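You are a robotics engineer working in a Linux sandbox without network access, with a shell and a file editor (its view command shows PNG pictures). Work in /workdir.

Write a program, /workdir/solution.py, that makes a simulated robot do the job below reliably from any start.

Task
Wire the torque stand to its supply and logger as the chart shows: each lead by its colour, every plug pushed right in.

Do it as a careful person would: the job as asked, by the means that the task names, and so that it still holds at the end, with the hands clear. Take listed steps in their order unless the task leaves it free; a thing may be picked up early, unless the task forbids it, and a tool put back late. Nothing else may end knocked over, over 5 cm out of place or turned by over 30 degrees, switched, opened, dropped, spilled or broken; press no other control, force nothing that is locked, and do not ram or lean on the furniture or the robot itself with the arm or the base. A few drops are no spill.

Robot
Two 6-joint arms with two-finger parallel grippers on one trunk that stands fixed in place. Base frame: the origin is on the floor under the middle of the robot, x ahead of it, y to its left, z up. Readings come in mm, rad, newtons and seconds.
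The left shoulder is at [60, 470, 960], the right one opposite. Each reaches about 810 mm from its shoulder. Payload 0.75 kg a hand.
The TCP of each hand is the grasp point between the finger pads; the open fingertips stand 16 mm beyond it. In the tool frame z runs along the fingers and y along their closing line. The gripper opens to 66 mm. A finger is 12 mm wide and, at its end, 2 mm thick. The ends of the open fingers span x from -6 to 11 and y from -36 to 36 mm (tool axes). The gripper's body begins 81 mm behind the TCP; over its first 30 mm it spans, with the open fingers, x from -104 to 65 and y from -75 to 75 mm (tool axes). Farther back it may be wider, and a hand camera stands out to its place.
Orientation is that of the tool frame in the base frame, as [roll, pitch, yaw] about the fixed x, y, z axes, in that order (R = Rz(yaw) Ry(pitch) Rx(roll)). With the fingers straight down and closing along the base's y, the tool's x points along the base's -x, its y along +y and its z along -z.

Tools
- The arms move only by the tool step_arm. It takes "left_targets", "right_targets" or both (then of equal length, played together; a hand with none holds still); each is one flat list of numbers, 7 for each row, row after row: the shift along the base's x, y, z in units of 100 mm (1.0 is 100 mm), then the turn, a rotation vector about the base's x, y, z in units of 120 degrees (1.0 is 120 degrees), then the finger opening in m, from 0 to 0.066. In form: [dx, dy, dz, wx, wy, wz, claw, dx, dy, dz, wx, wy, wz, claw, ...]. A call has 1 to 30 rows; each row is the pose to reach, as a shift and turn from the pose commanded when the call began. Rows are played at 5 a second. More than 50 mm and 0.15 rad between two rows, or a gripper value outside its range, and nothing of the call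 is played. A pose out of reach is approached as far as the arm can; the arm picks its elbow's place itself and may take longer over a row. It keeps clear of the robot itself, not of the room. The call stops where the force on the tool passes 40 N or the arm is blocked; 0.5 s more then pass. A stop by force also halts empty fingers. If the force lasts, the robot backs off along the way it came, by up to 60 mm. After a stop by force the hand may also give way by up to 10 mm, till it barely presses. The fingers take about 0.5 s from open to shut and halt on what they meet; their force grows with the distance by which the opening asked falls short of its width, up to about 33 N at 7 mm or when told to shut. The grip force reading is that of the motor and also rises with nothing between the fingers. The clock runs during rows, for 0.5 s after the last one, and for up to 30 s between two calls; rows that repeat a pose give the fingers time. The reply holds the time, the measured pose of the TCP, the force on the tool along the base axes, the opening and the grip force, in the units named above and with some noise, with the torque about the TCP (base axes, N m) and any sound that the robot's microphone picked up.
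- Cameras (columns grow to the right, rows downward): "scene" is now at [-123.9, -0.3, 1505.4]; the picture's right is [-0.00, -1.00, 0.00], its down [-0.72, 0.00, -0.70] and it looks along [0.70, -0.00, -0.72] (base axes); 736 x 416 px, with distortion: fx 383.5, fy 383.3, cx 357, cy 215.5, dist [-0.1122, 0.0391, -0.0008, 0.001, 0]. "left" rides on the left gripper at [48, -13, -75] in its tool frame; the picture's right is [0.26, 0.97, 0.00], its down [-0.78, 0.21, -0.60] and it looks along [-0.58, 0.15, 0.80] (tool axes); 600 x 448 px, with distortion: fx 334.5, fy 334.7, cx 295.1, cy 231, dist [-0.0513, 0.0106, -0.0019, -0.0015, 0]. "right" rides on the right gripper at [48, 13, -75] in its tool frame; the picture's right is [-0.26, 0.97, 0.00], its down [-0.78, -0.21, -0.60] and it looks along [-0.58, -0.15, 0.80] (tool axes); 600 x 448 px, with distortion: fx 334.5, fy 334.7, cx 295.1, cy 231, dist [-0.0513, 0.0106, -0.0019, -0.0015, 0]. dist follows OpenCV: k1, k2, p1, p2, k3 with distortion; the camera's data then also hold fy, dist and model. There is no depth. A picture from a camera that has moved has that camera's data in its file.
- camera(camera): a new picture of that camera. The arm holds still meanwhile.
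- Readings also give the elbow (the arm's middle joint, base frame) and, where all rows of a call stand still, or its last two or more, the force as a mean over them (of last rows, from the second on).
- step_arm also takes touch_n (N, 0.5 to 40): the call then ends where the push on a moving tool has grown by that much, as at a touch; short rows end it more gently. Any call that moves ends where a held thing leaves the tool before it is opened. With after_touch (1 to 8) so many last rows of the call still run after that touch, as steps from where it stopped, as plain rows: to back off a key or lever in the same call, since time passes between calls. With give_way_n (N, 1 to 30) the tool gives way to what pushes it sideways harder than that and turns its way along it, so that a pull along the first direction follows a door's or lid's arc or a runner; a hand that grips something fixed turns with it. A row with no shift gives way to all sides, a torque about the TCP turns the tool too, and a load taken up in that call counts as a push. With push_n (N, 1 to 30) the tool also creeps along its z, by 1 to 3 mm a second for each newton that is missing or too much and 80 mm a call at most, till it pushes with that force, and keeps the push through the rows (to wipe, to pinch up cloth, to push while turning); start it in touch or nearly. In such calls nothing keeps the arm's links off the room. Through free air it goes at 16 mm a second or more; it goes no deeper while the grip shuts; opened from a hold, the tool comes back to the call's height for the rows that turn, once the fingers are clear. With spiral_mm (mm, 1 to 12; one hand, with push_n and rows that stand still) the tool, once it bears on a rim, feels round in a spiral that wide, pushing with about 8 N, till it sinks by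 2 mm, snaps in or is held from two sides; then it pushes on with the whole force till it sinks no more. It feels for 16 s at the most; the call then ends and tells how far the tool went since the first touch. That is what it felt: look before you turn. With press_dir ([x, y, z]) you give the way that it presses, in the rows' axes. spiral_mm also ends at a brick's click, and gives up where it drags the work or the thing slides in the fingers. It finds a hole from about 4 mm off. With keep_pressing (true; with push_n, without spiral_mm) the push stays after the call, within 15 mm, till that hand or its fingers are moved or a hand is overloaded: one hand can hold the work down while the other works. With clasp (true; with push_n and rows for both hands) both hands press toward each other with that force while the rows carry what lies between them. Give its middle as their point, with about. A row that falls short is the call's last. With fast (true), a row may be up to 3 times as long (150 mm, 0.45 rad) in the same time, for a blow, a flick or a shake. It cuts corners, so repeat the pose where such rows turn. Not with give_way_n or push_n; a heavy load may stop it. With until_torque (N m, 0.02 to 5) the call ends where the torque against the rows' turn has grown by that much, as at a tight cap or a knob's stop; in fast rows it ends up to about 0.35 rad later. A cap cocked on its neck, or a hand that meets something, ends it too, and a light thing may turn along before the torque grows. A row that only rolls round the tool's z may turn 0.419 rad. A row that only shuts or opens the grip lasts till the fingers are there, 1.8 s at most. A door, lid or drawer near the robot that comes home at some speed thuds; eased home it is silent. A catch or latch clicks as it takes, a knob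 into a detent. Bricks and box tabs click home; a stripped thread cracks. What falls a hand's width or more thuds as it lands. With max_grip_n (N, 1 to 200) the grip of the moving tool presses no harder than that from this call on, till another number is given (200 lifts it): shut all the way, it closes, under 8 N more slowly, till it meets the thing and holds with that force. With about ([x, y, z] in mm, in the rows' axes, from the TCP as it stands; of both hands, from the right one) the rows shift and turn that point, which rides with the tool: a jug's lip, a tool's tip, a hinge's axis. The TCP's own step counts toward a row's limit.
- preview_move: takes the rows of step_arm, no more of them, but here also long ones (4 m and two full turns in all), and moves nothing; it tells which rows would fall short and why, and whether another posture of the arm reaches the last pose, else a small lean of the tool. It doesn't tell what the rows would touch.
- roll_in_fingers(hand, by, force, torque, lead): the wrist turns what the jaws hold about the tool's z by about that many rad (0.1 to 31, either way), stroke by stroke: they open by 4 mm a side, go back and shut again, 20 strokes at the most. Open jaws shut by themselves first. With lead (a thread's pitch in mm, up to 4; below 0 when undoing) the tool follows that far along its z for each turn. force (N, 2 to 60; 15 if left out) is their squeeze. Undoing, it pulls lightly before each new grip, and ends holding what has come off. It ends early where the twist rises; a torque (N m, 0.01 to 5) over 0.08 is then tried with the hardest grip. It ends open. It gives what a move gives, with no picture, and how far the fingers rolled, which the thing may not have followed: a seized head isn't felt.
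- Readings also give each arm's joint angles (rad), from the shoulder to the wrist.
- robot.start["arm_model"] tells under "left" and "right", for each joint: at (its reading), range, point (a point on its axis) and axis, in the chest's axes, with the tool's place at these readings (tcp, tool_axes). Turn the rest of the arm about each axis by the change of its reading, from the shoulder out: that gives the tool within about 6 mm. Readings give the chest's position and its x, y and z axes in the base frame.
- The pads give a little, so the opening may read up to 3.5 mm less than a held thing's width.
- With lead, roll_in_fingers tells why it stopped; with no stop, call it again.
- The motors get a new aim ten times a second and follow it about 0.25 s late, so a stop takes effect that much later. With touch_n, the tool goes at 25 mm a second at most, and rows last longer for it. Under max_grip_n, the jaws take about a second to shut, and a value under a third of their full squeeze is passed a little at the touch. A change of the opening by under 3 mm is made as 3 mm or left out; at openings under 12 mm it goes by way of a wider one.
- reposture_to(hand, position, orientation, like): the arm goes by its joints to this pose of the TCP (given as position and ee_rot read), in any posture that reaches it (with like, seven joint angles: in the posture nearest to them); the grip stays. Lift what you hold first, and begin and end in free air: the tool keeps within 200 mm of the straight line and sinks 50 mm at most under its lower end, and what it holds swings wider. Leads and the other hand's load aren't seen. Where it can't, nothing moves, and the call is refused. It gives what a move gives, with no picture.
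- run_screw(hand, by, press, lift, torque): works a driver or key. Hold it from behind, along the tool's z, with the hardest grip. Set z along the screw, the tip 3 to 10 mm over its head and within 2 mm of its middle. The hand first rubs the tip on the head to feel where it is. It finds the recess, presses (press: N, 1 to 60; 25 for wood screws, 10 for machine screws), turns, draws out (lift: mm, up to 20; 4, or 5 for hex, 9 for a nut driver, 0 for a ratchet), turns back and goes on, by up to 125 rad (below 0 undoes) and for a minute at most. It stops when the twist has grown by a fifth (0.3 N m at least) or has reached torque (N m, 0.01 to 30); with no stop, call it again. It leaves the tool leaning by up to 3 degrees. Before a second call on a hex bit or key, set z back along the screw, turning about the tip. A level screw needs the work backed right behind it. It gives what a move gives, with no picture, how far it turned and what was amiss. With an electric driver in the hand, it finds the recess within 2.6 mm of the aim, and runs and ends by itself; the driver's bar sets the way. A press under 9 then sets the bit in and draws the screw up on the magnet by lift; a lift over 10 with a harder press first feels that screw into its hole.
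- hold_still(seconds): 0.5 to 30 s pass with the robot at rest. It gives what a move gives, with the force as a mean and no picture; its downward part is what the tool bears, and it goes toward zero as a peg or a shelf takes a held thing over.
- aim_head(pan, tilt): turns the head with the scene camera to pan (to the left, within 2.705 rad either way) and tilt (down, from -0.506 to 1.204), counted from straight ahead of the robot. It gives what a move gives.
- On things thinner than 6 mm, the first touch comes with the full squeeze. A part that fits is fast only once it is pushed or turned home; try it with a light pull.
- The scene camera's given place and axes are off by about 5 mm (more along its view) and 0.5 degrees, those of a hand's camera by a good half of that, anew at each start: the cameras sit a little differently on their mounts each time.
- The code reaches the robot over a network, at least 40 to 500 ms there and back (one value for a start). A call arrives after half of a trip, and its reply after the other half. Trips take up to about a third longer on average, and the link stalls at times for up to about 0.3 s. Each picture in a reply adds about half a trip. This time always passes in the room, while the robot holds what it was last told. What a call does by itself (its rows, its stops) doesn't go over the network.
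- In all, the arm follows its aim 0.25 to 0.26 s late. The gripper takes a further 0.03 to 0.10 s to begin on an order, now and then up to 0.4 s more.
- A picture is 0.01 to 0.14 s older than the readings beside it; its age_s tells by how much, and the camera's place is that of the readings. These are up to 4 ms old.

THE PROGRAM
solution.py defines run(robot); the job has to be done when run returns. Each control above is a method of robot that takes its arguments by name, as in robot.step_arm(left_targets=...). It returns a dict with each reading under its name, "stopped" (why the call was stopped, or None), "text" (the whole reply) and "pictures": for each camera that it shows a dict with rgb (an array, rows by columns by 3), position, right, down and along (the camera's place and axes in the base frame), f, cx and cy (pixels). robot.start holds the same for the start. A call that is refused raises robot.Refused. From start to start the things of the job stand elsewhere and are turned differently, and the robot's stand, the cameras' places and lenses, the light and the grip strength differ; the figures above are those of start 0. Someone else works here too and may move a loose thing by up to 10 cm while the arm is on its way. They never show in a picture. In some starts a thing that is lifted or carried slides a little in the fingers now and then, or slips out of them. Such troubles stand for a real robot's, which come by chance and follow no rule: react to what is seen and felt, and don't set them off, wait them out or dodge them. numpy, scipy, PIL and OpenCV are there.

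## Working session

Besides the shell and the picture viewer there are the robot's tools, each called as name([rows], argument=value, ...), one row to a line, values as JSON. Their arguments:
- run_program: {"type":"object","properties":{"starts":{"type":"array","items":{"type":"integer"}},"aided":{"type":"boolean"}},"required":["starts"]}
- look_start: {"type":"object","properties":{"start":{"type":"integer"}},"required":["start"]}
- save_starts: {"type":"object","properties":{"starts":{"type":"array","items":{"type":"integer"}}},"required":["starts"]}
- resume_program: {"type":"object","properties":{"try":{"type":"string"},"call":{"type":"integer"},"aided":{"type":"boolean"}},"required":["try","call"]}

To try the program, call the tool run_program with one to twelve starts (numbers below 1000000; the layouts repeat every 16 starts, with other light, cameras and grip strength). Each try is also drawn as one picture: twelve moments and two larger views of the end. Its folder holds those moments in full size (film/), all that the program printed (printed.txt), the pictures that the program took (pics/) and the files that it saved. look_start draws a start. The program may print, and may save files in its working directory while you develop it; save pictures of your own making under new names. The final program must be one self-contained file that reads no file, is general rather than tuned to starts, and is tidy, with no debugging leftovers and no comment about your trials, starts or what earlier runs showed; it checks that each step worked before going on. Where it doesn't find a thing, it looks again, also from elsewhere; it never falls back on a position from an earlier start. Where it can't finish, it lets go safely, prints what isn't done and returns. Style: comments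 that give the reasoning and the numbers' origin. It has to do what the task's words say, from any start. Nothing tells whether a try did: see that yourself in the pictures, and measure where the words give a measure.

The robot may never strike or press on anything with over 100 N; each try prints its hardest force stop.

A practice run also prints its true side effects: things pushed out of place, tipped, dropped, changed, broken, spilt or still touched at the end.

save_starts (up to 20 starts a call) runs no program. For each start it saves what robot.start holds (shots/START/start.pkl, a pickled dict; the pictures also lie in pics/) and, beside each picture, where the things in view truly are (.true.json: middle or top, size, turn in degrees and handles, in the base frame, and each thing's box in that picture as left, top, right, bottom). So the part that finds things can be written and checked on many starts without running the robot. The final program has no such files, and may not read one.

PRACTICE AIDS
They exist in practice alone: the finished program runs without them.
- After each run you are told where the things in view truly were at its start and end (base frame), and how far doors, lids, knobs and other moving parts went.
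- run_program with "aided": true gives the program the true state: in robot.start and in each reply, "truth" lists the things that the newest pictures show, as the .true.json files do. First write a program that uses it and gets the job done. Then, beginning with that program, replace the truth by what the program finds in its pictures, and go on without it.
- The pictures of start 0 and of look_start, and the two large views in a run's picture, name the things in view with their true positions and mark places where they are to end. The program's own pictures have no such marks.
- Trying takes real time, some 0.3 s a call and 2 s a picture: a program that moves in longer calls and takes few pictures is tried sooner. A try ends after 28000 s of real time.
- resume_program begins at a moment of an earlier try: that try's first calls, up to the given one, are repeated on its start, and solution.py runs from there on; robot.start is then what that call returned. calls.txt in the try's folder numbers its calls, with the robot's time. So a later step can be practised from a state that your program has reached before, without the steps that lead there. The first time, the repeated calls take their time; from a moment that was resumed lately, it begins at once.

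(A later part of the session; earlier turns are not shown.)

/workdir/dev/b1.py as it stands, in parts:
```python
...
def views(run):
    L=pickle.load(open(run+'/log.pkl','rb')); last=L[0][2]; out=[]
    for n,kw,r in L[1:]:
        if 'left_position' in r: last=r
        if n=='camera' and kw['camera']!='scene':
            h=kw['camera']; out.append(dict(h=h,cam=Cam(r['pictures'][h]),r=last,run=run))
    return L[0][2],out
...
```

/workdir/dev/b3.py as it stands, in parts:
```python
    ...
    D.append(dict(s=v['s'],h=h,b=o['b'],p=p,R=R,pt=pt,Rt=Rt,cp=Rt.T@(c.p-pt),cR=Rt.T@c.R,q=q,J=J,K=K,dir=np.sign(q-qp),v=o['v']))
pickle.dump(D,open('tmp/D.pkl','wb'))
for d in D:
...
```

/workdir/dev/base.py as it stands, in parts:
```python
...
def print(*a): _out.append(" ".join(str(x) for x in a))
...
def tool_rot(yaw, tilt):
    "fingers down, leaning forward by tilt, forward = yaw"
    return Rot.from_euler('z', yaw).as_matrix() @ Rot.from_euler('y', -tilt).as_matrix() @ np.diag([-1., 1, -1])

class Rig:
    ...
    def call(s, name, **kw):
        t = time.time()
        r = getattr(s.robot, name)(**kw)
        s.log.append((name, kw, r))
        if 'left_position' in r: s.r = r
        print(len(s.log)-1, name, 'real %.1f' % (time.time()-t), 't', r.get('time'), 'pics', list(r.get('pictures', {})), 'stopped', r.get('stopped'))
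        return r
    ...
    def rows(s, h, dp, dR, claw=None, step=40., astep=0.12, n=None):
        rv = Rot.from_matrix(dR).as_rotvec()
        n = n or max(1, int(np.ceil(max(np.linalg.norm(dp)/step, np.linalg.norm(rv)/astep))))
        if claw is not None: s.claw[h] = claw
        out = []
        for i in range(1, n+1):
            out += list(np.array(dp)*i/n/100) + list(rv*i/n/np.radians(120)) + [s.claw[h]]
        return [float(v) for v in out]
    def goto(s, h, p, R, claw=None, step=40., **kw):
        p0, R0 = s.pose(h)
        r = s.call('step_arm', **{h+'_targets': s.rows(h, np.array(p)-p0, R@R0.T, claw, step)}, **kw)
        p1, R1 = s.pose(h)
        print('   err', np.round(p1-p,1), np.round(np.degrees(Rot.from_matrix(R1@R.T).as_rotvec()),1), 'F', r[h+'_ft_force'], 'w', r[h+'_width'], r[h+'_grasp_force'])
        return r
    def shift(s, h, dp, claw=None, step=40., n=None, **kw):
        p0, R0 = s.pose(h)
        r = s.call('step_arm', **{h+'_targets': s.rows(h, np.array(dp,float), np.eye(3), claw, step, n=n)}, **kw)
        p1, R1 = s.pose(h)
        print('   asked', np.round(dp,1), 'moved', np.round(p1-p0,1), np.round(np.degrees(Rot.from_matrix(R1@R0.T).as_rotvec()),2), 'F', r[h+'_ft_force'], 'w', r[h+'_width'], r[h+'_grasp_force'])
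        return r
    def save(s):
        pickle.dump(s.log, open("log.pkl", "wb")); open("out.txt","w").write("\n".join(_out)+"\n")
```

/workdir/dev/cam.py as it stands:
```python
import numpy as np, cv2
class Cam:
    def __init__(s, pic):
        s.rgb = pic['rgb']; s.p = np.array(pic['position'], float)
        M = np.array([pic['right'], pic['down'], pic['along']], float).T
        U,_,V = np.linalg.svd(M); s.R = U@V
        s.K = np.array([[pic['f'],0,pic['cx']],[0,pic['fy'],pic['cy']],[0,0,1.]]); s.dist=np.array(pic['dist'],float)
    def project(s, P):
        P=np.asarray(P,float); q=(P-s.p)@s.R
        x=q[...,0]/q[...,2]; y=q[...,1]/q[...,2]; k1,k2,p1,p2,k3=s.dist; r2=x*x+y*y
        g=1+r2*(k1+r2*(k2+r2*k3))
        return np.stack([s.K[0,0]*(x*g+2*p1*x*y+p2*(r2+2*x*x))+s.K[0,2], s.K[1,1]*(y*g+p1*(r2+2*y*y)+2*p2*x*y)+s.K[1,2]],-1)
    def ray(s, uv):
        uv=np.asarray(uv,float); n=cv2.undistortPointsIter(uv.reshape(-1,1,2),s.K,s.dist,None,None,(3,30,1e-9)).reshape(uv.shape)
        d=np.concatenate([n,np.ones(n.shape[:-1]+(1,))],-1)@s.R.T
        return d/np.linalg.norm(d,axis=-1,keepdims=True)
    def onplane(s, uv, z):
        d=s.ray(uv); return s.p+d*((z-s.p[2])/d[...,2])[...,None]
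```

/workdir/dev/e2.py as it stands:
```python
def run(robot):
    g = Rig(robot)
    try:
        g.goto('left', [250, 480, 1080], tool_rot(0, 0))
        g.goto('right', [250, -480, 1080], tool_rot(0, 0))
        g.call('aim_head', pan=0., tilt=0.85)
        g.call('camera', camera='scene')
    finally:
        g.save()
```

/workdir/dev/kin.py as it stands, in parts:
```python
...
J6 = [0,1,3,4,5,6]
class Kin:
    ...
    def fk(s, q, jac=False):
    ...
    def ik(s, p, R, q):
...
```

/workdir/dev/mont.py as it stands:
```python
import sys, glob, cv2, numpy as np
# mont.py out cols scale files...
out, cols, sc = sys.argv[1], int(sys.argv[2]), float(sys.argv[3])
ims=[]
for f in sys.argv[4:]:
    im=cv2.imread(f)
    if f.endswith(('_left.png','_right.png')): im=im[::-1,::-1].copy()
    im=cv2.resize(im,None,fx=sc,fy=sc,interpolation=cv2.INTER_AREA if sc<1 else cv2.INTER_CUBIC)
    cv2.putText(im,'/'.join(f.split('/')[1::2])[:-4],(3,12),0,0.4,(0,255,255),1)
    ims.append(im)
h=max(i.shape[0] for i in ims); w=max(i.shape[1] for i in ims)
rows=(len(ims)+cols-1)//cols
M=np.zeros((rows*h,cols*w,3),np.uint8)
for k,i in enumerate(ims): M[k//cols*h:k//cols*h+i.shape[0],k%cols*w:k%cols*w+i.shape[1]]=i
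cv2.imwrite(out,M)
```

```bash
cd /workdir; cat > dev/b4.py <<'EOF'
import sys,pickle; sys.path.insert(0,'dev')
from kin import *
from scipy.optimize import least_squares
np.set_printoptions(precision=1,suppress=True,linewidth=200)
D=pickle.load(open('tmp/D.pkl','rb')); YC=[-310,-47,215]
G=sorted({(d['s'],d['h']) for d in D})
def grav(d):
    # gravity moment shape: unit mass near the gripper
    J=d['J']; off=d['Rt']@[0,0,-110]
    return -(J[2]+np.cross(J[3:].T,off)[:,2])/400
def run(terms,show=False):
    n=dict(joint=6,cam=6,base=6,tool=6,grav=6,back=6,gs=6); sz=sum(n[t] for t in terms)
    prior=dict(joint=[40]*6,cam=[3]*3+[5]*3,base=[10]*3+[40]*3,tool=[10]*3+[40]*3,grav=[30]*6,back=[10]*6,gs=[20]*6)
    def f(z,raw=False):
        out=[]
        for d in D:
            k=G.index((d['s'],d['h'])); x=z[10+k*sz:10+(k+1)*sz]; P={t:np.zeros(6) for t in n}
            for i,t in enumerate(terms): P[t]=x[6*i:6*i+6]
            g=grav(d)
            p,R=d['K'].fk(d['q']+(P['joint']+P['grav']*g+P['back']*d['dir']+P['gs']*np.tanh(g*20))/1000)
            o=d['K'].pt[1]; B=Rot.from_rotvec(P['base'][3:]/1000).as_matrix(); p=o+B@(p-o)+P['base'][:3]; R=B@R
            p=p+R@P['tool'][:3]; R=R@Rot.from_rotvec(P['tool'][3:]/1000).as_matrix()
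            cp=p+R@(d['cp']+P['cam'][:3]); cR=R@Rot.from_rotvec(P['cam'][3:]/1000).as_matrix()@d['cR']
            b=z[3*d['b']:3*d['b']+3]; Rb=Rot.from_euler('z',b[2]/1000).as_matrix()
            tp=Rb@d['p']+[525+b[0],-YC[d['b']]+b[1],781+z[9]]; tR=Rb@d['R']
            lever=np.array([0,0,90.])
            out.append(np.r_[cp+cR@lever-tp-tR@lever,Rot.from_matrix(cR@tR.T).as_rotvec()*200])
        if raw: return np.array(out)
        return np.r_[np.ravel(out),z[10:]/np.tile(np.concatenate([prior[t] for t in terms]),len(G))*.5,z[:10]/50]
    z=np.zeros(10+sz*len(G))
    from scipy.optimize._numdiff import approx_derivative
    J=approx_derivative(f,z,method='2-point',abs_step=1e-3)
    for it in range(6): z=z-np.linalg.lstsq(J,f(z),rcond=None)[0]
    r=f(z,True); print(terms,'rms mm',r[:,:3].std(0).round(2).tolist(),'deg',np.degrees(r[:,3:].std(0)/200).round(2).tolist(),'boxes',z[:10])
    if show:
        for k,g in enumerate(G): print(g,*z[10+k*sz:10+(k+1)*sz].reshape(-1,6))
run(['tool']); run(['base','cam']); run(['joint','cam'],1); run(['joint','cam','back']);run(['joint','cam','grav']); run(['joint','base','cam'],1); run(['joint','base','cam','grav','back'],1)
EOF
time python3 dev/b4.py
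```

```text
['tool'] rms mm [1.32, 2.06, 0.83] deg [0.5, 0.52, 0.39] boxes [ -2.   -0.1 -25.2  -1.3   3.8 -17.6  -4.1   7.1  -3.7   2.3]
['base', 'cam'] rms mm [1.23, 2.05, 0.82] deg [0.26, 0.5, 0.3] boxes [  5.4  -6.3 -31.9   6.9  -3.3 -29.4  -3.2  -1.1 -21.7   1.7]
['joint', 'cam'] rms mm [0.42, 0.49, 0.64] deg [0.09, 0.23, 0.15] boxes [-3.6  1.1  5.1  0.4  4.1  2.  -2.8  4.7  6.2  3.2]
(0, 'left') [-13.8 -11.1   8.1  41.1   6.8  27.3] [-1.3  0.3 -5.2 -1.3  2.2 -0.4]
(0, 'right') [ -3.7  -7.8  13.7  12.6 -14.4 -14.4] [ 0.9  3.   4.1  3.  -7.8 -0.6]
(16, 'left') [-13.5 -11.5   9.9  41.6   5.1  22.5] [-0.4  1.7  1.6  0.2 -4.7 -0.5]
(16, 'right') [ -2.6  -8.9  16.6  13.6 -14.6 -13.6] [ 0.6 -1.3 -1.4  2.2 -8.6  0.1]
(32, 'left') [-13.8 -12.1  10.   41.    5.3  20.3] [-8.4  0.9  3.7 -1.3  0.1 -0.3]
(32, 'right') [ -1.7  -7.7  16.9  13.1 -14.8 -14.6] [  5.6   0.5  -5.4   5.  -10.4  -0. ]
['joint', 'cam', 'back'] rms mm [0.4, 0.49, 0.62] deg [0.09, 0.22, 0.15] boxes [-3.6  0.9  4.9  0.3  3.9  1.8 -3.   4.6  6.3  3.4]
['joint', 'cam', 'grav'] rms mm [0.41, 0.44, 0.55] deg [0.09, 0.22, 0.14] boxes [-3.5  1.   6.9  0.6  3.9  2.9 -3.2  4.3  8.2  3.8]
['joint', 'base', 'cam'] rms mm [0.41, 0.46, 0.55] deg [0.09, 0.21, 0.15] boxes [-5.   3.5 10.7  0.6  6.4  7.9 -1.2  6.6 11.4  3.3]
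(0, 'left') [ -9.8 -10.3   8.   40.7   7.   26.9] [-1.5 -0.   0.5 -2.1  3.   9.8] [-1.   0.2 -5.5 -1.9 -1.2 -0.4]
(0, 'right') [  0.4 -13.7  13.3  13.3 -15.4 -14.1] [ 1.  -0.   0.2 -8.  -1.6  0.4] [ 0.3  3.1  5.2  0.8 -2.9 -0.6]
(16, 'left') [-10.2 -13.9  10.   41.3   6.2  20.8] [-2.1 -0.5 -0.7 -0.6  3.7 10.2] [-0.6  1.5  0.9  0.4 -7.  -0.5]
(16, 'right') [  1.9 -20.9  21.8  13.8 -14.7 -10.8] [ 2.9  0.1 -0.6 -9.4  0.1  1.9] [ 0.1 -0.9 -0.9 -0.4 -4.6  0.1]
(32, 'left') [-10.3 -14.9  10.2  40.5   6.3  19.2] [-1.6 -0.8  0.8  0.   7.2 10.3] [-8.2  1.1  3.4 -0.6 -5.2 -0.3]
(32, 'right') [  3.3 -14.9  22.1  13.2 -16.1  -8.9] [ 2.3 -1.5 -0.8 -7.7 -8.3  3.3] [ 4.9  1.9 -4.2  3.1 -1.1 -0.2]
['joint', 'base', 'cam', 'grav', 'back'] rms mm [0.4, 0.44, 0.51] deg [0.08, 0.21, 0.14] boxes [-4.2  1.9  9.   0.7  4.7  5.3 -2.5  4.9  9.6  4.7]
(0, 'left') [-8.7 -8.3  6.5 43.8  6.7 25.9] [-0.7 -0.4  1.8 -1.6  2.3  8.7] [-1.   0.3 -5.5 -2.6 -1.1 -0.4] [ -0.   -1.4   0.8 -26.6   7.7   0. ] [-0.1 -0.2 -0.  -0.2  0.3 -0.2]
(0, 'right') [ -1.  -28.7  22.4  11.6 -15.6 -15.2] [ 0.3  1.1 -0.9 -5.2 -2.4 -1. ] [ 0.2  2.4  4.9  2.1 -2.3 -0.5] [-0.   7.3 -2.7 11.1  0.7 -0. ] [ 0.5 -0.1  0.1 -1.1  0.4 -0.4]
(16, 'left') [ -9.  -16.   10.5  44.9   6.4  19.1] [-1.1 -0.9 -0.3 -1.1  2.6  9. ] [-0.6  1.7  0.8 -1.2 -6.4 -0.4] [  0.    1.4  -1.8 -34.2  13.4   0. ] [-0.3 -0.3 -0.1 -0.9  0.5 -0.9]
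(16, 'right') [  0.5 -35.6  27.3  14.5 -15.4 -12.5] [ 1.9  0.9 -1.9 -9.6 -0.3  0.5] [ 0.  -1.3 -1.   1.3 -2.9  0.1] [ -0.    4.2   2.4 -10.1   7.5  -0.1] [-0.   0.5 -0.  -1.3 -0.2 -1.3]
(32, 'left') [ -8.9 -20.   11.8  42.5   6.2  19. ] [-0.1 -1.1  1.3  0.4  7.8  8.9] [-8.1  1.2  3.1 -2.4 -4.4 -0.3] [  0.    2.1  -1.9 -31.3  -2.5   0. ] [-0.1 -0.2 -0.2 -0.5 -0.  -1. ]
(32, 'right') [  2.  -21.5  32.4   6.6 -16.2  -6.7] [  0.7  -1.4  -0.8  -4.3 -12.    2. ] [ 5.5  1.6 -4.1  4.1  4.4 -0.1] [  0.    5.1 -12.8  24.2 -18.6  -0. ] [ 0.2  0.7 -0.3 -0.7 -0.  -0.6]
real	0m16.438s
user	0m18.162s
sys	0m0.055s
```

```bash
cd /workdir; cat > dev/e8.py <<'EOF'
def run(robot):
    g = Rig(robot)
    try:
        g.goto('left', [400, 560, 900], tool_rot(0.3, -0.5)); g.goto('right', [400, -460, 900], tool_rot(-0.3, -0.5))
        for w in (0.066, 0.05, 0.036, 0.026, 0.018, 0.012, 0.):
            for h in ('left','right'):
                g.shift(h, [0,0,0], claw=w, n=5); g.call('camera', camera=h)
        # the left gripper as the right camera sees it
        g.goto('right', [380, -120, 950], tool_rot(1.57, 1.3), claw=0.066)
        for yaw, w in ((0, 0.012), (-1.57, 0.012), (-1.57, 0.066), (-0.8, 0.026), (0.8, 0.026)):
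            g.goto('left', [380, 130, 880], tool_rot(yaw, 0), claw=w)
            g.call('camera', camera='right')
        g.goto('right', [300, -420, 1000], tool_rot(0, 0.4))
        # press shut fingers on the supply's panel and on the bench
        h = 'left'; K = Kin(robot.start, h)
        p = [495, 290, 790]; R = tool_rot(0, 0.8)
        g.goto(h, [440, 290, 830], R, claw=0.)
        g.call('reposture_to', hand=h, position=p, orientation=list(Rot.from_matrix(R).as_euler('xyz')))
        cmd = [np.array(p,float), R]
        q0 = K.ik(*cmd, np.array(g.r[h+'_joint angles'])[J6])
        def to(q):
            p, R = K.fk(q)
            row = g.rows(h, p-cmd[0], R@cmd[1].T, step=5, astep=0.02); cmd[:] = p, R
            r = g.call('step_arm', left_targets=row+row[-7:]*3); r['qc'] = {h: q}; print(r['left_position'], r['left_mean force'])
        for d in (10, 20, 25, 30, 35, 40, 45, 50, 40, 30, 20, 0):
            to(K.ik(np.array(p)+[d,0,d*0.3], R, q0))
            if g.r['stopped']: break
    finally:
        g.save()
EOF
cat dev/base.py dev/kin.py dev/e8.py > solution.py
```

```text
(no output)
```

run_program(starts=[0], aided=true)

```text
start 0: the program crashed; ended at 65 s after 48 calls; force stops 1, the hardest at 73 N; side effects: none; picture: runs/010_start0/film.png
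truly, at the start (base frame, mm): red lead middle [357.0, 430.0, 743.0]; red plug middle [374.0, 298.0, 746.0], turned 16.0 degrees; red plug middle [411.0, 309.0, 746.0], turned 16.0 degrees; blue lead middle [491.0, 354.0, 743.0]; blue plug middle [439.0, 232.0, 746.0], turned -26.0 degrees; blue plug middle [473.0, 216.0, 746.0], turned -26.0 degrees; black lead middle [395.0, -9.0, 742.0]; black plug middle [432.0, 109.0, 746.0], turned 32.0 degrees; black plug middle [465.0, 128.0, 746.0], turned 32.0 degrees; yellow lead middle [447.0, -124.0, 743.0]; yellow plug middle [421.0, 3.0, 746.0], turned 3.0 degrees; yellow plug middle [459.0, 5.0, 746.0], turned 3.0 degrees; white lead middle [416.0, -304.0, 743.0]; white plug middle [365.0, -180.0, 746.0], turned 14.0 degrees; white plug middle [402.0, -171.0, 746.0], turned 14.0 degrees
truly, at the end (base frame, mm): red lead middle [357.0, 430.0, 743.0]; red plug middle [374.0, 298.0, 746.0], turned 16.0 degrees; red plug middle [411.0, 309.0, 746.0], turned 16.0 degrees; blue lead middle [491.0, 354.0, 743.0]; blue plug middle [439.0, 232.0, 746.0], turned -26.0 degrees; blue plug middle [473.0, 216.0, 746.0], turned -26.0 degrees; black lead middle [395.0, -9.0, 742.0]; black plug middle [432.0, 109.0, 746.0], turned 32.0 degrees; black plug middle [465.0, 128.0, 746.0], turned 32.0 degrees; yellow lead middle [447.0, -124.0, 743.0]; yellow plug middle [421.0, 3.0, 746.0], turned 3.0 degrees; yellow plug middle [459.0, 5.0, 746.0], turned 3.0 degrees; white lead middle [416.0, -304.0, 743.0]; white plug middle [365.0, -180.0, 746.0], turned 14.0 degrees; white plug middle [402.0, -171.0, 746.0], turned 14.0 degrees
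Traceback (most recent call last):
  File "solution.py", line 104, in run
    to(K.ik(np.array(p)+[d,0,d*0.3], R, q0))
    ~~^^^^^^^^^^^^^^^^^^^^^^^^^^^^^^^^^^^^^^
  File "solution.py", line 102, in to
    r = g.call('step_arm', left_targets=row+row[-7:]*3); r['qc'] = {h: q}; print(r['left_position'], r['left_mean force'])
                                                                                                     ~^^^^^^^^^^^^^^^^^^^
KeyError: 'left_mean force'
```

```bash
cd /workdir; D=$(ls -d runs/* | tail -1); tail -26 $D/out.txt | grep -v real; grep 'stopped s' $D/out.txt; python3 dev/mont.py tmp/a.png 4 0.75 $(ls $D/pics/*.png | tail -n +4 | sed -n '1p;2p;7p;8p;11p;12p;13p;15,19p'); cat dev/base.py dev/e2.py > solution.py
```

```text
   err [ 0.3  5.2 -1.9] [ 0.3 -0.  -0.1] F [-4.6, 4.8, -0.8] w 12.0 0.1
   err [ 0.9 -2.   1.2] [-0.1  0.9  0.5] F [-4.4, 5.0, -0.4] w 12.0 0.0
   err [ 0.8 -0.7 -2.5] [ 0.2  0.2 -0.3] F [1.8, -2.6, 1.6] w 65.8 0.0
   err [ 0.   2.2 -4.8] [ 1.2 -0.1 -0.3] F [0.0, 0.1, -1.0] w 25.8 0.0
   err [-0.3  0.4  3.3] [ 2.3 -0.2 -0.2] F [-2.3, 3.4, -0.8] w 25.8 0.0
   err [-0.6  5.2 -5.2] [-0.4  1.   0.7] F [1.3, 2.1, -3.7] w 65.9 0.1
   err [-1.2 -4.1 -0.3] [-0.8  1.4 -0.1] F [2.5, -2.2, -1.1] w 0.0 25.6
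[500.1, 291.4, 789.3] [-3.66, 1.4, 2.27]
[508.9, 291.9, 790.5] [-10.95, 3.27, 7.14]
[509.3, 292.0, 790.4] [-24.14, 6.53, 15.08]
48 step_arm real 1.0 t 64.9 pics [] stopped stopped in row 3 (left hand): the force on the tool passed its limit at 73 N (the readings are from after the stop); the commanded pose is now the measured one
```

View /workdir/tmp/a.png

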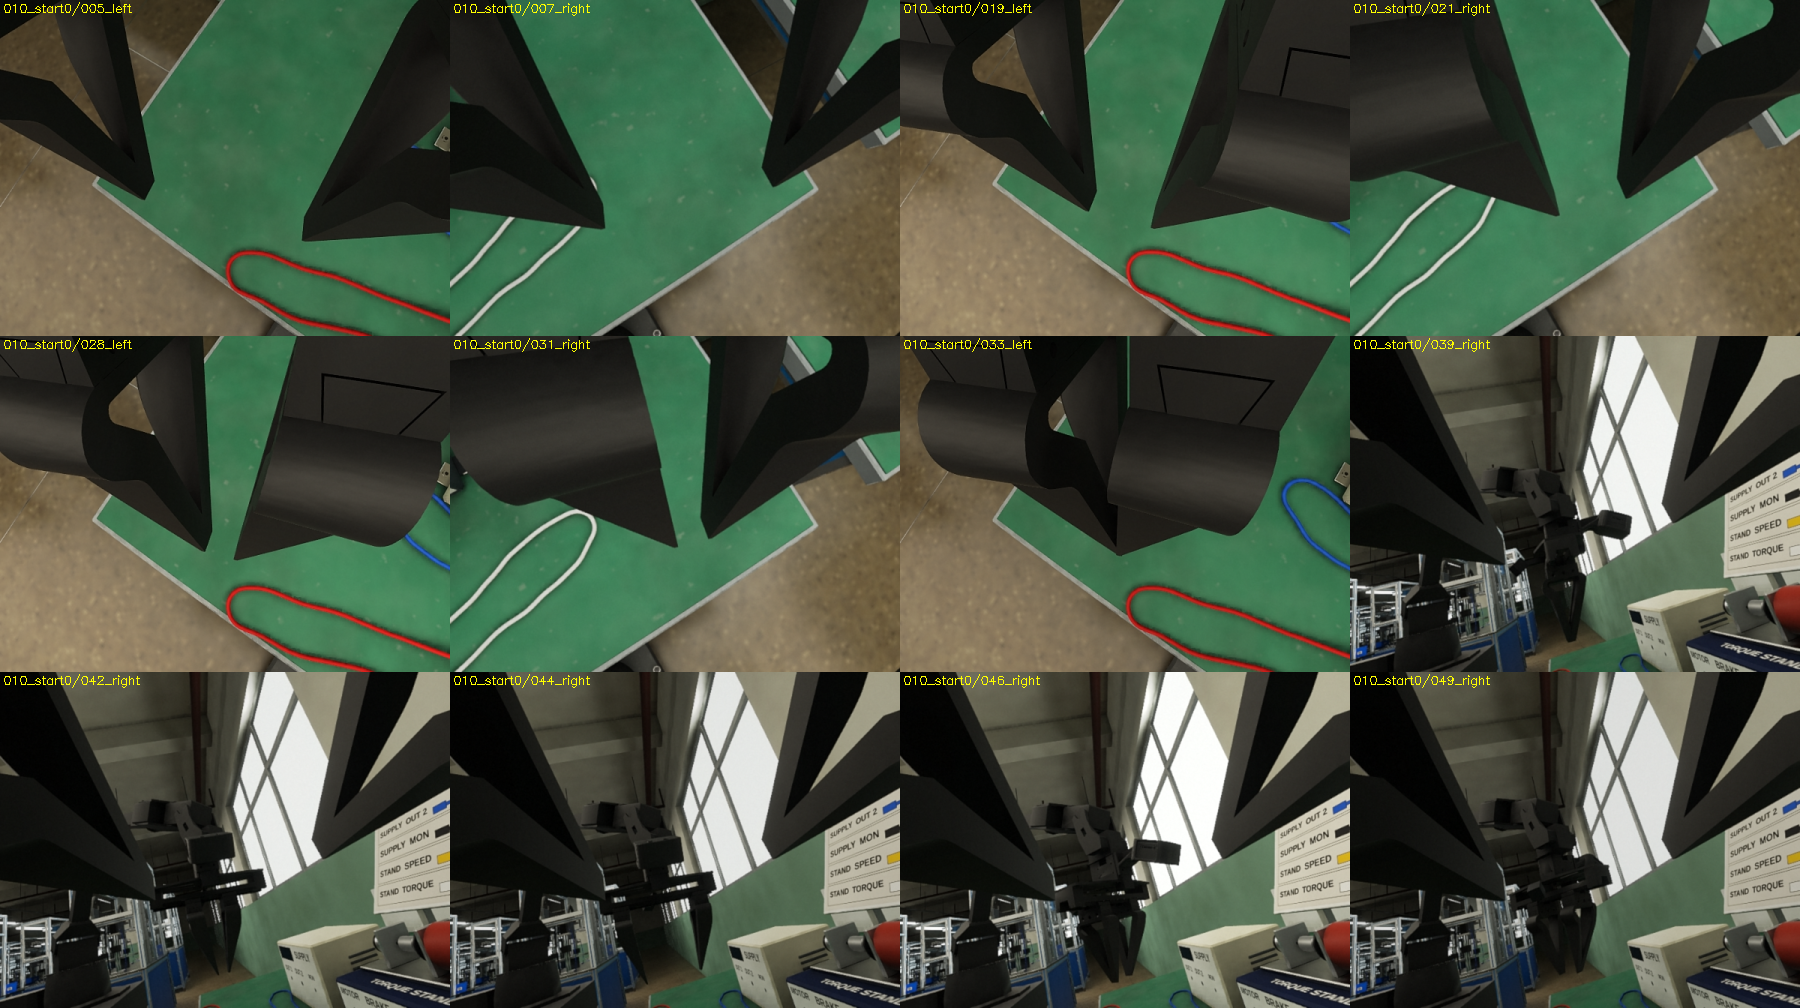

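```bash
cd /workdir; cat > dev/t3.py <<'EOF'
import pickle, sys, glob; sys.path.insert(0,'dev')
from kin import *
np.set_printoptions(precision=2,suppress=True,linewidth=250)
h='left'
L=pickle.load(open('runs/010_start0/log.pkl','rb'))
k=Kin(L[0][2],h)
for n,kw,r in L[-5:]:
    q=np.array(r[h+'_joint angles'])[J6]
    p1,R1,J=k.fk(q,True); J[:3]/=1000
    print(r[h+'_position'],r[h+'_ft_force'],r[h+'_ft_torque'],q, len(kw.get('left_targets',[]))//7)
    if 'qc' in r: print('  e',(r['qc'][h]-q)*1000,'tau',-J.T@np.r_[r.get(h+'_mean force',r[h+'_ft_force']),r[h+'_ft_torque']])
print(J)
print(L[-1][2]['text'][-400:])
EOF
python3 dev/t3.py; python3 dev/mont.py tmp/a.png 2 1.5 runs/010_start0/pics/039_right.png runs/010_start0/pics/042_right.png
```

```text
[489.4, 291.5, 785.8] [-3.5, 1.7, 2.2] [-0.02, 0.03, -0.01] [ 0.55  0.51  2.15 -2.07  0.44  2.52] 0
[500.1, 291.4, 789.3] [-4.1, 2.5, 2.1] [0.06, -0.12, 0.01] [ 0.54  0.52  2.11 -2.05  0.42  2.48] 6
  e [ -1.21  -0.56 -15.62  18.12  -0.64 -19.53] tau [-0.03  0.48 -0.87 -0.09 -0.14  0.04]
[508.9, 291.9, 790.5] [-12.1, 2.8, 8.0] [0.05, -0.09, 0.05] [ 0.53  0.53  2.08 -1.99  0.4   2.41] 6
  e [ -3.45  -3.11 -14.84   3.31  -0.07  -8.53] tau [-0.44  1.58 -2.41 -0.33 -0.15 -0.  ]
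[509.3, 292.0, 790.4] [-23.3, 7.1, 15.8] [0.09, -0.1, 0.12] [ 0.53  0.53  2.07 -1.97  0.4   2.39] 5
  e [ -8.31   0.45 -27.28   3.29  -3.95 -13.59] tau [-1.24  3.16 -5.43 -0.76 -0.12 -0.02]
[509.2, 294.7, 790.0] [-11.5, -0.6, 4.6] [0.06, -0.04, 0.05] [ 0.52  0.52  2.07 -1.91  0.39  2.36] 5
  e [-12.02   7.24 -40.94 -33.42  -3.57 -13.78] tau [-2.24  0.55 -2.6  -0.26  0.69  0.01]
[[-0.18 -0.15 -0.35 -0.04  0.1   0.  ]
 [-0.45  0.08  0.2   0.05  0.14  0.  ]
 [-0.   -0.48 -0.28 -0.04  0.1   0.  ]
 [ 0.    0.5   0.5  -0.45  0.53 -0.69]
 [ 0.    0.87  0.87  0.26 -0.69 -0.01]
 [-1.    0.    0.    0.85  0.49  0.72]]
llow a turn about the tool's z of: [5.411, -0.698]
chest position: [-0.0, -0.1, 960.0]
chest axes: [[1.0, -0.0001, 0.0002], [0.0001, 1.0, 0.0001], [-0.0002, -0.0001, 1.0]]
head pan, tilt: [-0.003, 0.799]
stops so far: 1, the hardest at 73 N
stopped in row 3 (left hand): the force on the tool passed its limit at 73 N (the readings are from after the stop); the commanded pose is now the measured one
```

View /workdir/tmp/a.png

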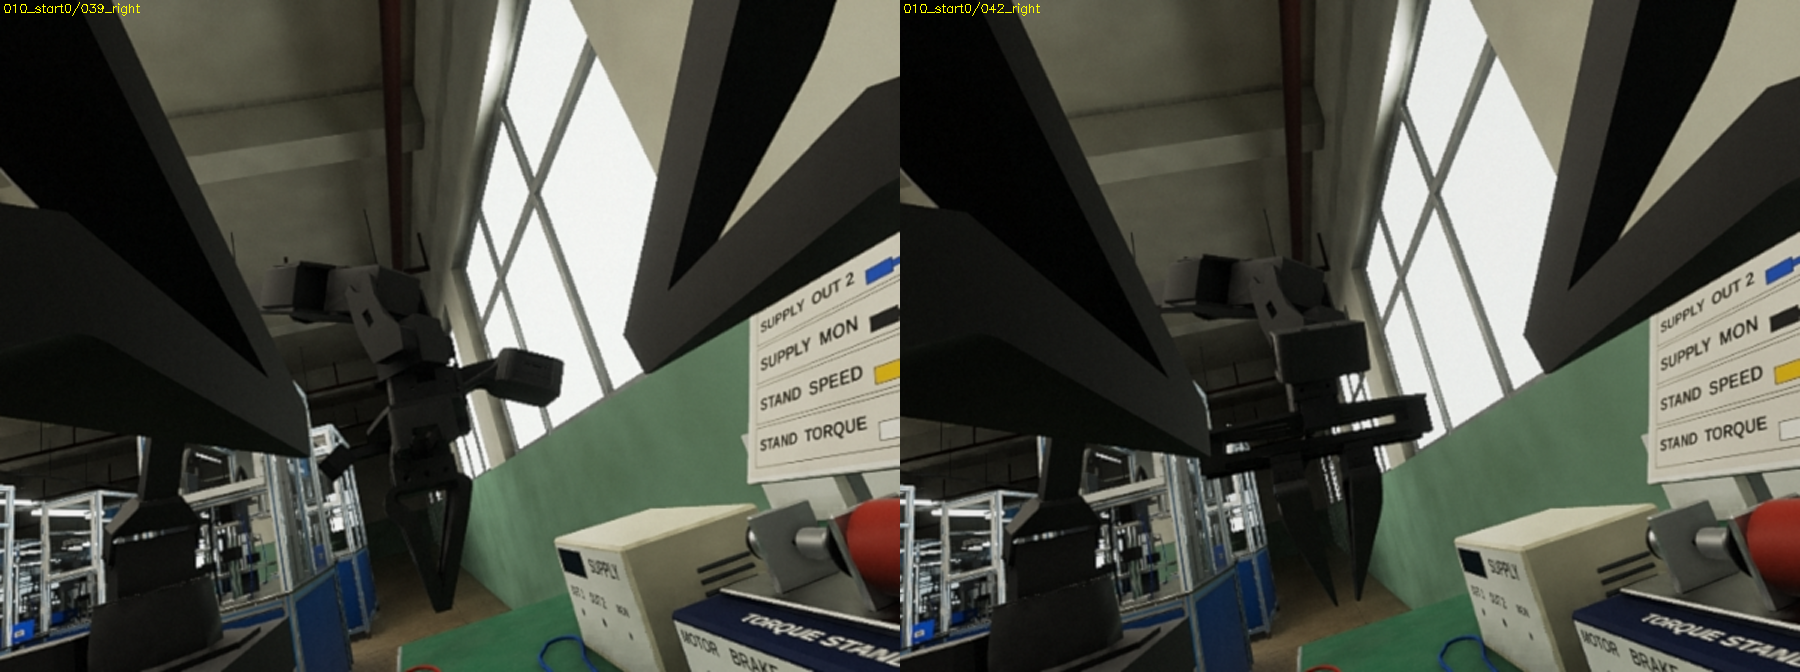

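```bash
cd /workdir; cat > dev/sil.py <<'EOF'
import sys; sys.path.insert(0,'dev')
from b1 import *
from scipy.optimize import least_squares
def outline(pieces, project, used, gap=3.):
    "returns list of (piece, i, j, t) silhouette samples and outward normals"
    uv=[project(p).astype(np.float32) for p in pieces]; hulls=[cv2.convexHull(u,returnPoints=False).ravel() for u in uv]
    out=[];N=[]
    for k in used:
        h=hulls[k]; c=uv[k][h].mean(0)
        for i,j in zip(h,np.roll(h,-1)):
            d=uv[k][j]-uv[k][i]; L=np.linalg.norm(d); n=int(min(L,200)/gap)
            if n<1: continue
            nr=np.array([d[1],-d[0]])/L; nr*=np.sign(nr@(uv[k][i]-c))
            for t in (np.arange(n)+.5)/n:
                p=project(pieces[k][i]*(1-t)+pieces[k][j]*t)
                if any(cv2.pointPolygonTest(uv[m][hulls[m]],(float(p[0]),float(p[1])),True)>-2 for m in range(len(pieces)) if m!=k): continue
                out.append((k,i,j,t)); N.append(nr)
    return np.array(out),np.array(N)
def pts(pieces,S):
    off=np.cumsum([0]+[len(p) for p in pieces]); A=np.vstack(pieces); k=S[:,0].astype(int)
    return A[off[k]+S[:,1].astype(int)]*(1-S[:,3:])+A[off[k]+S[:,2].astype(int)]*S[:,3:]
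def edges(rgb,uv,N,reach):
    s=np.arange(-reach-3,reach+3.01,.5); P=(uv[:,None]+s[None,:,None]*N[:,None]).astype(np.float32)
    pr=cv2.remap(rgb.astype(np.float32),P[...,0],P[...,1],cv2.INTER_LINEAR,borderValue=(np.nan,)*3)
    g=np.linalg.norm(pr[:,8:]-pr[:,:-8],axis=2); g=np.nan_to_num(g)[:,2:-2]; k=g.argmax(1)+6
    idx=k[:,None]+np.arange(-6,7); w=pr[np.arange(len(uv))[:,None],idx]
    fg=w[:,:2].mean(1); bg=w[:,-2:].mean(1); d=fg-bg
    a=((w-bg[:,None])*d[:,None]).sum(2)/(d*d).sum(1)[:,None]
    pos=s[k]+(a[:,2:-2].sum(1)-4.5)*.5
    return pos,fg,bg
def green(c): return (c[...,1]-np.maximum(c[...,0],c[...,2]))/(c.sum(-1)/3+10)
EOF
cat > dev/f1.py <<'EOF'
import sys; sys.path.insert(0,'dev')
from sil import *
np.set_printoptions(precision=2,suppress=True,linewidth=200)
st,V=views('runs/010_start0'); V=V[:12]
for v in V:
    h=v['h']; r=v['r']; c=v['cam']; Rt=Rot.from_euler('xyz',r[h+'_ee_rot']).as_matrix()
    c.p=Rt.T@(c.p-r[h+'_position']); c.R=Rt.T@c.R; v['w']=r[h+'_width']; v['k']=int(h=='right')
print(V[0]['cam'].p,V[1]['cam'].p,[v['w'] for v in V])
ZB=-20
def finger(g,w,s):
    b,t,A,B,T1,T2,y0,y1=g
    P=np.array([[-6,y1,16],[b,y1,16],[-6,t,16],[b,t,16],[-A,y0,ZB],[B,y0,ZB],[-A,T1,ZB],[B,T2,ZB]],float)
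    P[:,1]=s*(P[:,1]+w/2); return P
z=np.r_[6,2,14,14,14,14,0,0, -1,0,-5, 1,3,4, np.zeros(6)]
def pj(v,z):
    k=v['k']; R=Rot.from_rotvec(z[14+3*k:17+3*k]/100).as_matrix(); c=v['cam']
    return lambda P:c.project((P-c.p-z[8+3*k:11+3*k])@R+c.p)
for reach in (25,15,10,6,4,3,2,2):
    E=[]
    for v in V:
        F=[finger(z[:8],v['w'],s) for s in (1,-1)]; S,N=outline(F,pj(v,z),(0,1)); P=pts(F,S); uv=pj(v,z)(P)
        pos,fg,bg=edges(v['cam'].rgb,uv,N,reach); ok=(P[:,2]>-12)&(green(bg)>.15)&(fg.max(1)<60)&np.isfinite(pos)
        E.append((S[ok],N[ok],(uv+pos[:,None]*N)[ok]))
    def f(z): return np.concatenate([((pj(v,z)(pts([finger(z[:8],v['w'],s) for s in (1,-1)],S))-u)*N).sum(1) for v,(S,N,u) in zip(V,E)]+[z[14:]/.5,[z[6]*2,z[7]*2]])
    z=least_squares(f,z,loss='cauchy',f_scale=max(.3,reach/8)).x; r=f(z); print(len(r),np.median(np.abs(r)).round(2),z)
ims=[]
for v in [V[i] for i in (0,1,6,7,10,11)]:
    im=cv2.resize(np.clip(v['cam'].rgb[...,::-1]*1.6,0,255).astype(np.uint8),None,fx=2,fy=2)
    for s in (1,-1):
        u=pj(v,z)(finger(z[:8],v['w'],s)).astype(np.float32); cv2.polylines(im,[np.int32((cv2.convexHull(u)*2+.5)*16)],True,(0,255,255),1,16,4)
    ims.append(im[200:660,280:920][::-1,::-1])
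cv2.imwrite('tmp/a.png',np.vstack([np.hstack(ims[0::2]),np.hstack(ims[1::2])]))
EOF
python3 dev/f1.py
```

```text
[ 48.94 -12.79 -73.76] [ 48.47  12.16 -74.65] [66.0, 66.0, 50.0, 50.0, 36.0, 36.0, 26.0, 26.0, 18.0, 18.0, 12.0, 12.0]
1349 0.27 [ 3.44  2.78 18.41 10.74  3.15 17.27  3.25  0.21 -6.34 -1.62 -5.4  -5.01  3.47  4.64  0.03  0.57 -0.72 -0.8   0.49 -0.08]
1567 0.14 [ 3.94  1.86 18.15 11.39  3.31 17.02  3.42 -0.04 -5.65 -1.22 -4.96 -4.5   3.54  4.85  0.28 -0.   -0.41 -0.77  0.03 -0.11]
1630 0.13 [ 4.    1.65 18.11 11.33  3.29 17.11  3.69 -0.04 -5.68 -1.06 -5.01 -4.51  3.65  4.86  0.4   0.05 -0.3  -0.7   0.01 -0.01]
1629 0.14 [ 4.01  1.64 18.05 11.36  3.28 17.07  3.68 -0.04 -5.67 -1.02 -5.03 -4.49  3.62  4.84  0.43  0.06 -0.29 -0.73 -0.   -0.02]
1626 0.13 [ 4.02  1.64 18.   11.36  3.27 17.06  3.67 -0.04 -5.65 -1.   -5.04 -4.49  3.59  4.84  0.45  0.04 -0.3  -0.75  0.   -0.03]
1624 0.13 [ 4.01  1.65 17.98 11.36  3.27 17.07  3.67 -0.04 -5.65 -1.02 -5.03 -4.48  3.59  4.85  0.44  0.04 -0.32 -0.75  0.   -0.03]
1626 0.13 [ 4.02  1.65 17.96 11.36  3.27 17.08  3.67 -0.04 -5.64 -1.02 -5.03 -4.48  3.58  4.85  0.45  0.04 -0.32 -0.76 -0.   -0.03]
1626 0.13 [ 4.02  1.64 17.96 11.36  3.27 17.08  3.67 -0.04 -5.64 -1.03 -5.03 -4.48  3.58  4.85  0.44  0.04 -0.33 -0.75 -0.   -0.03]
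```

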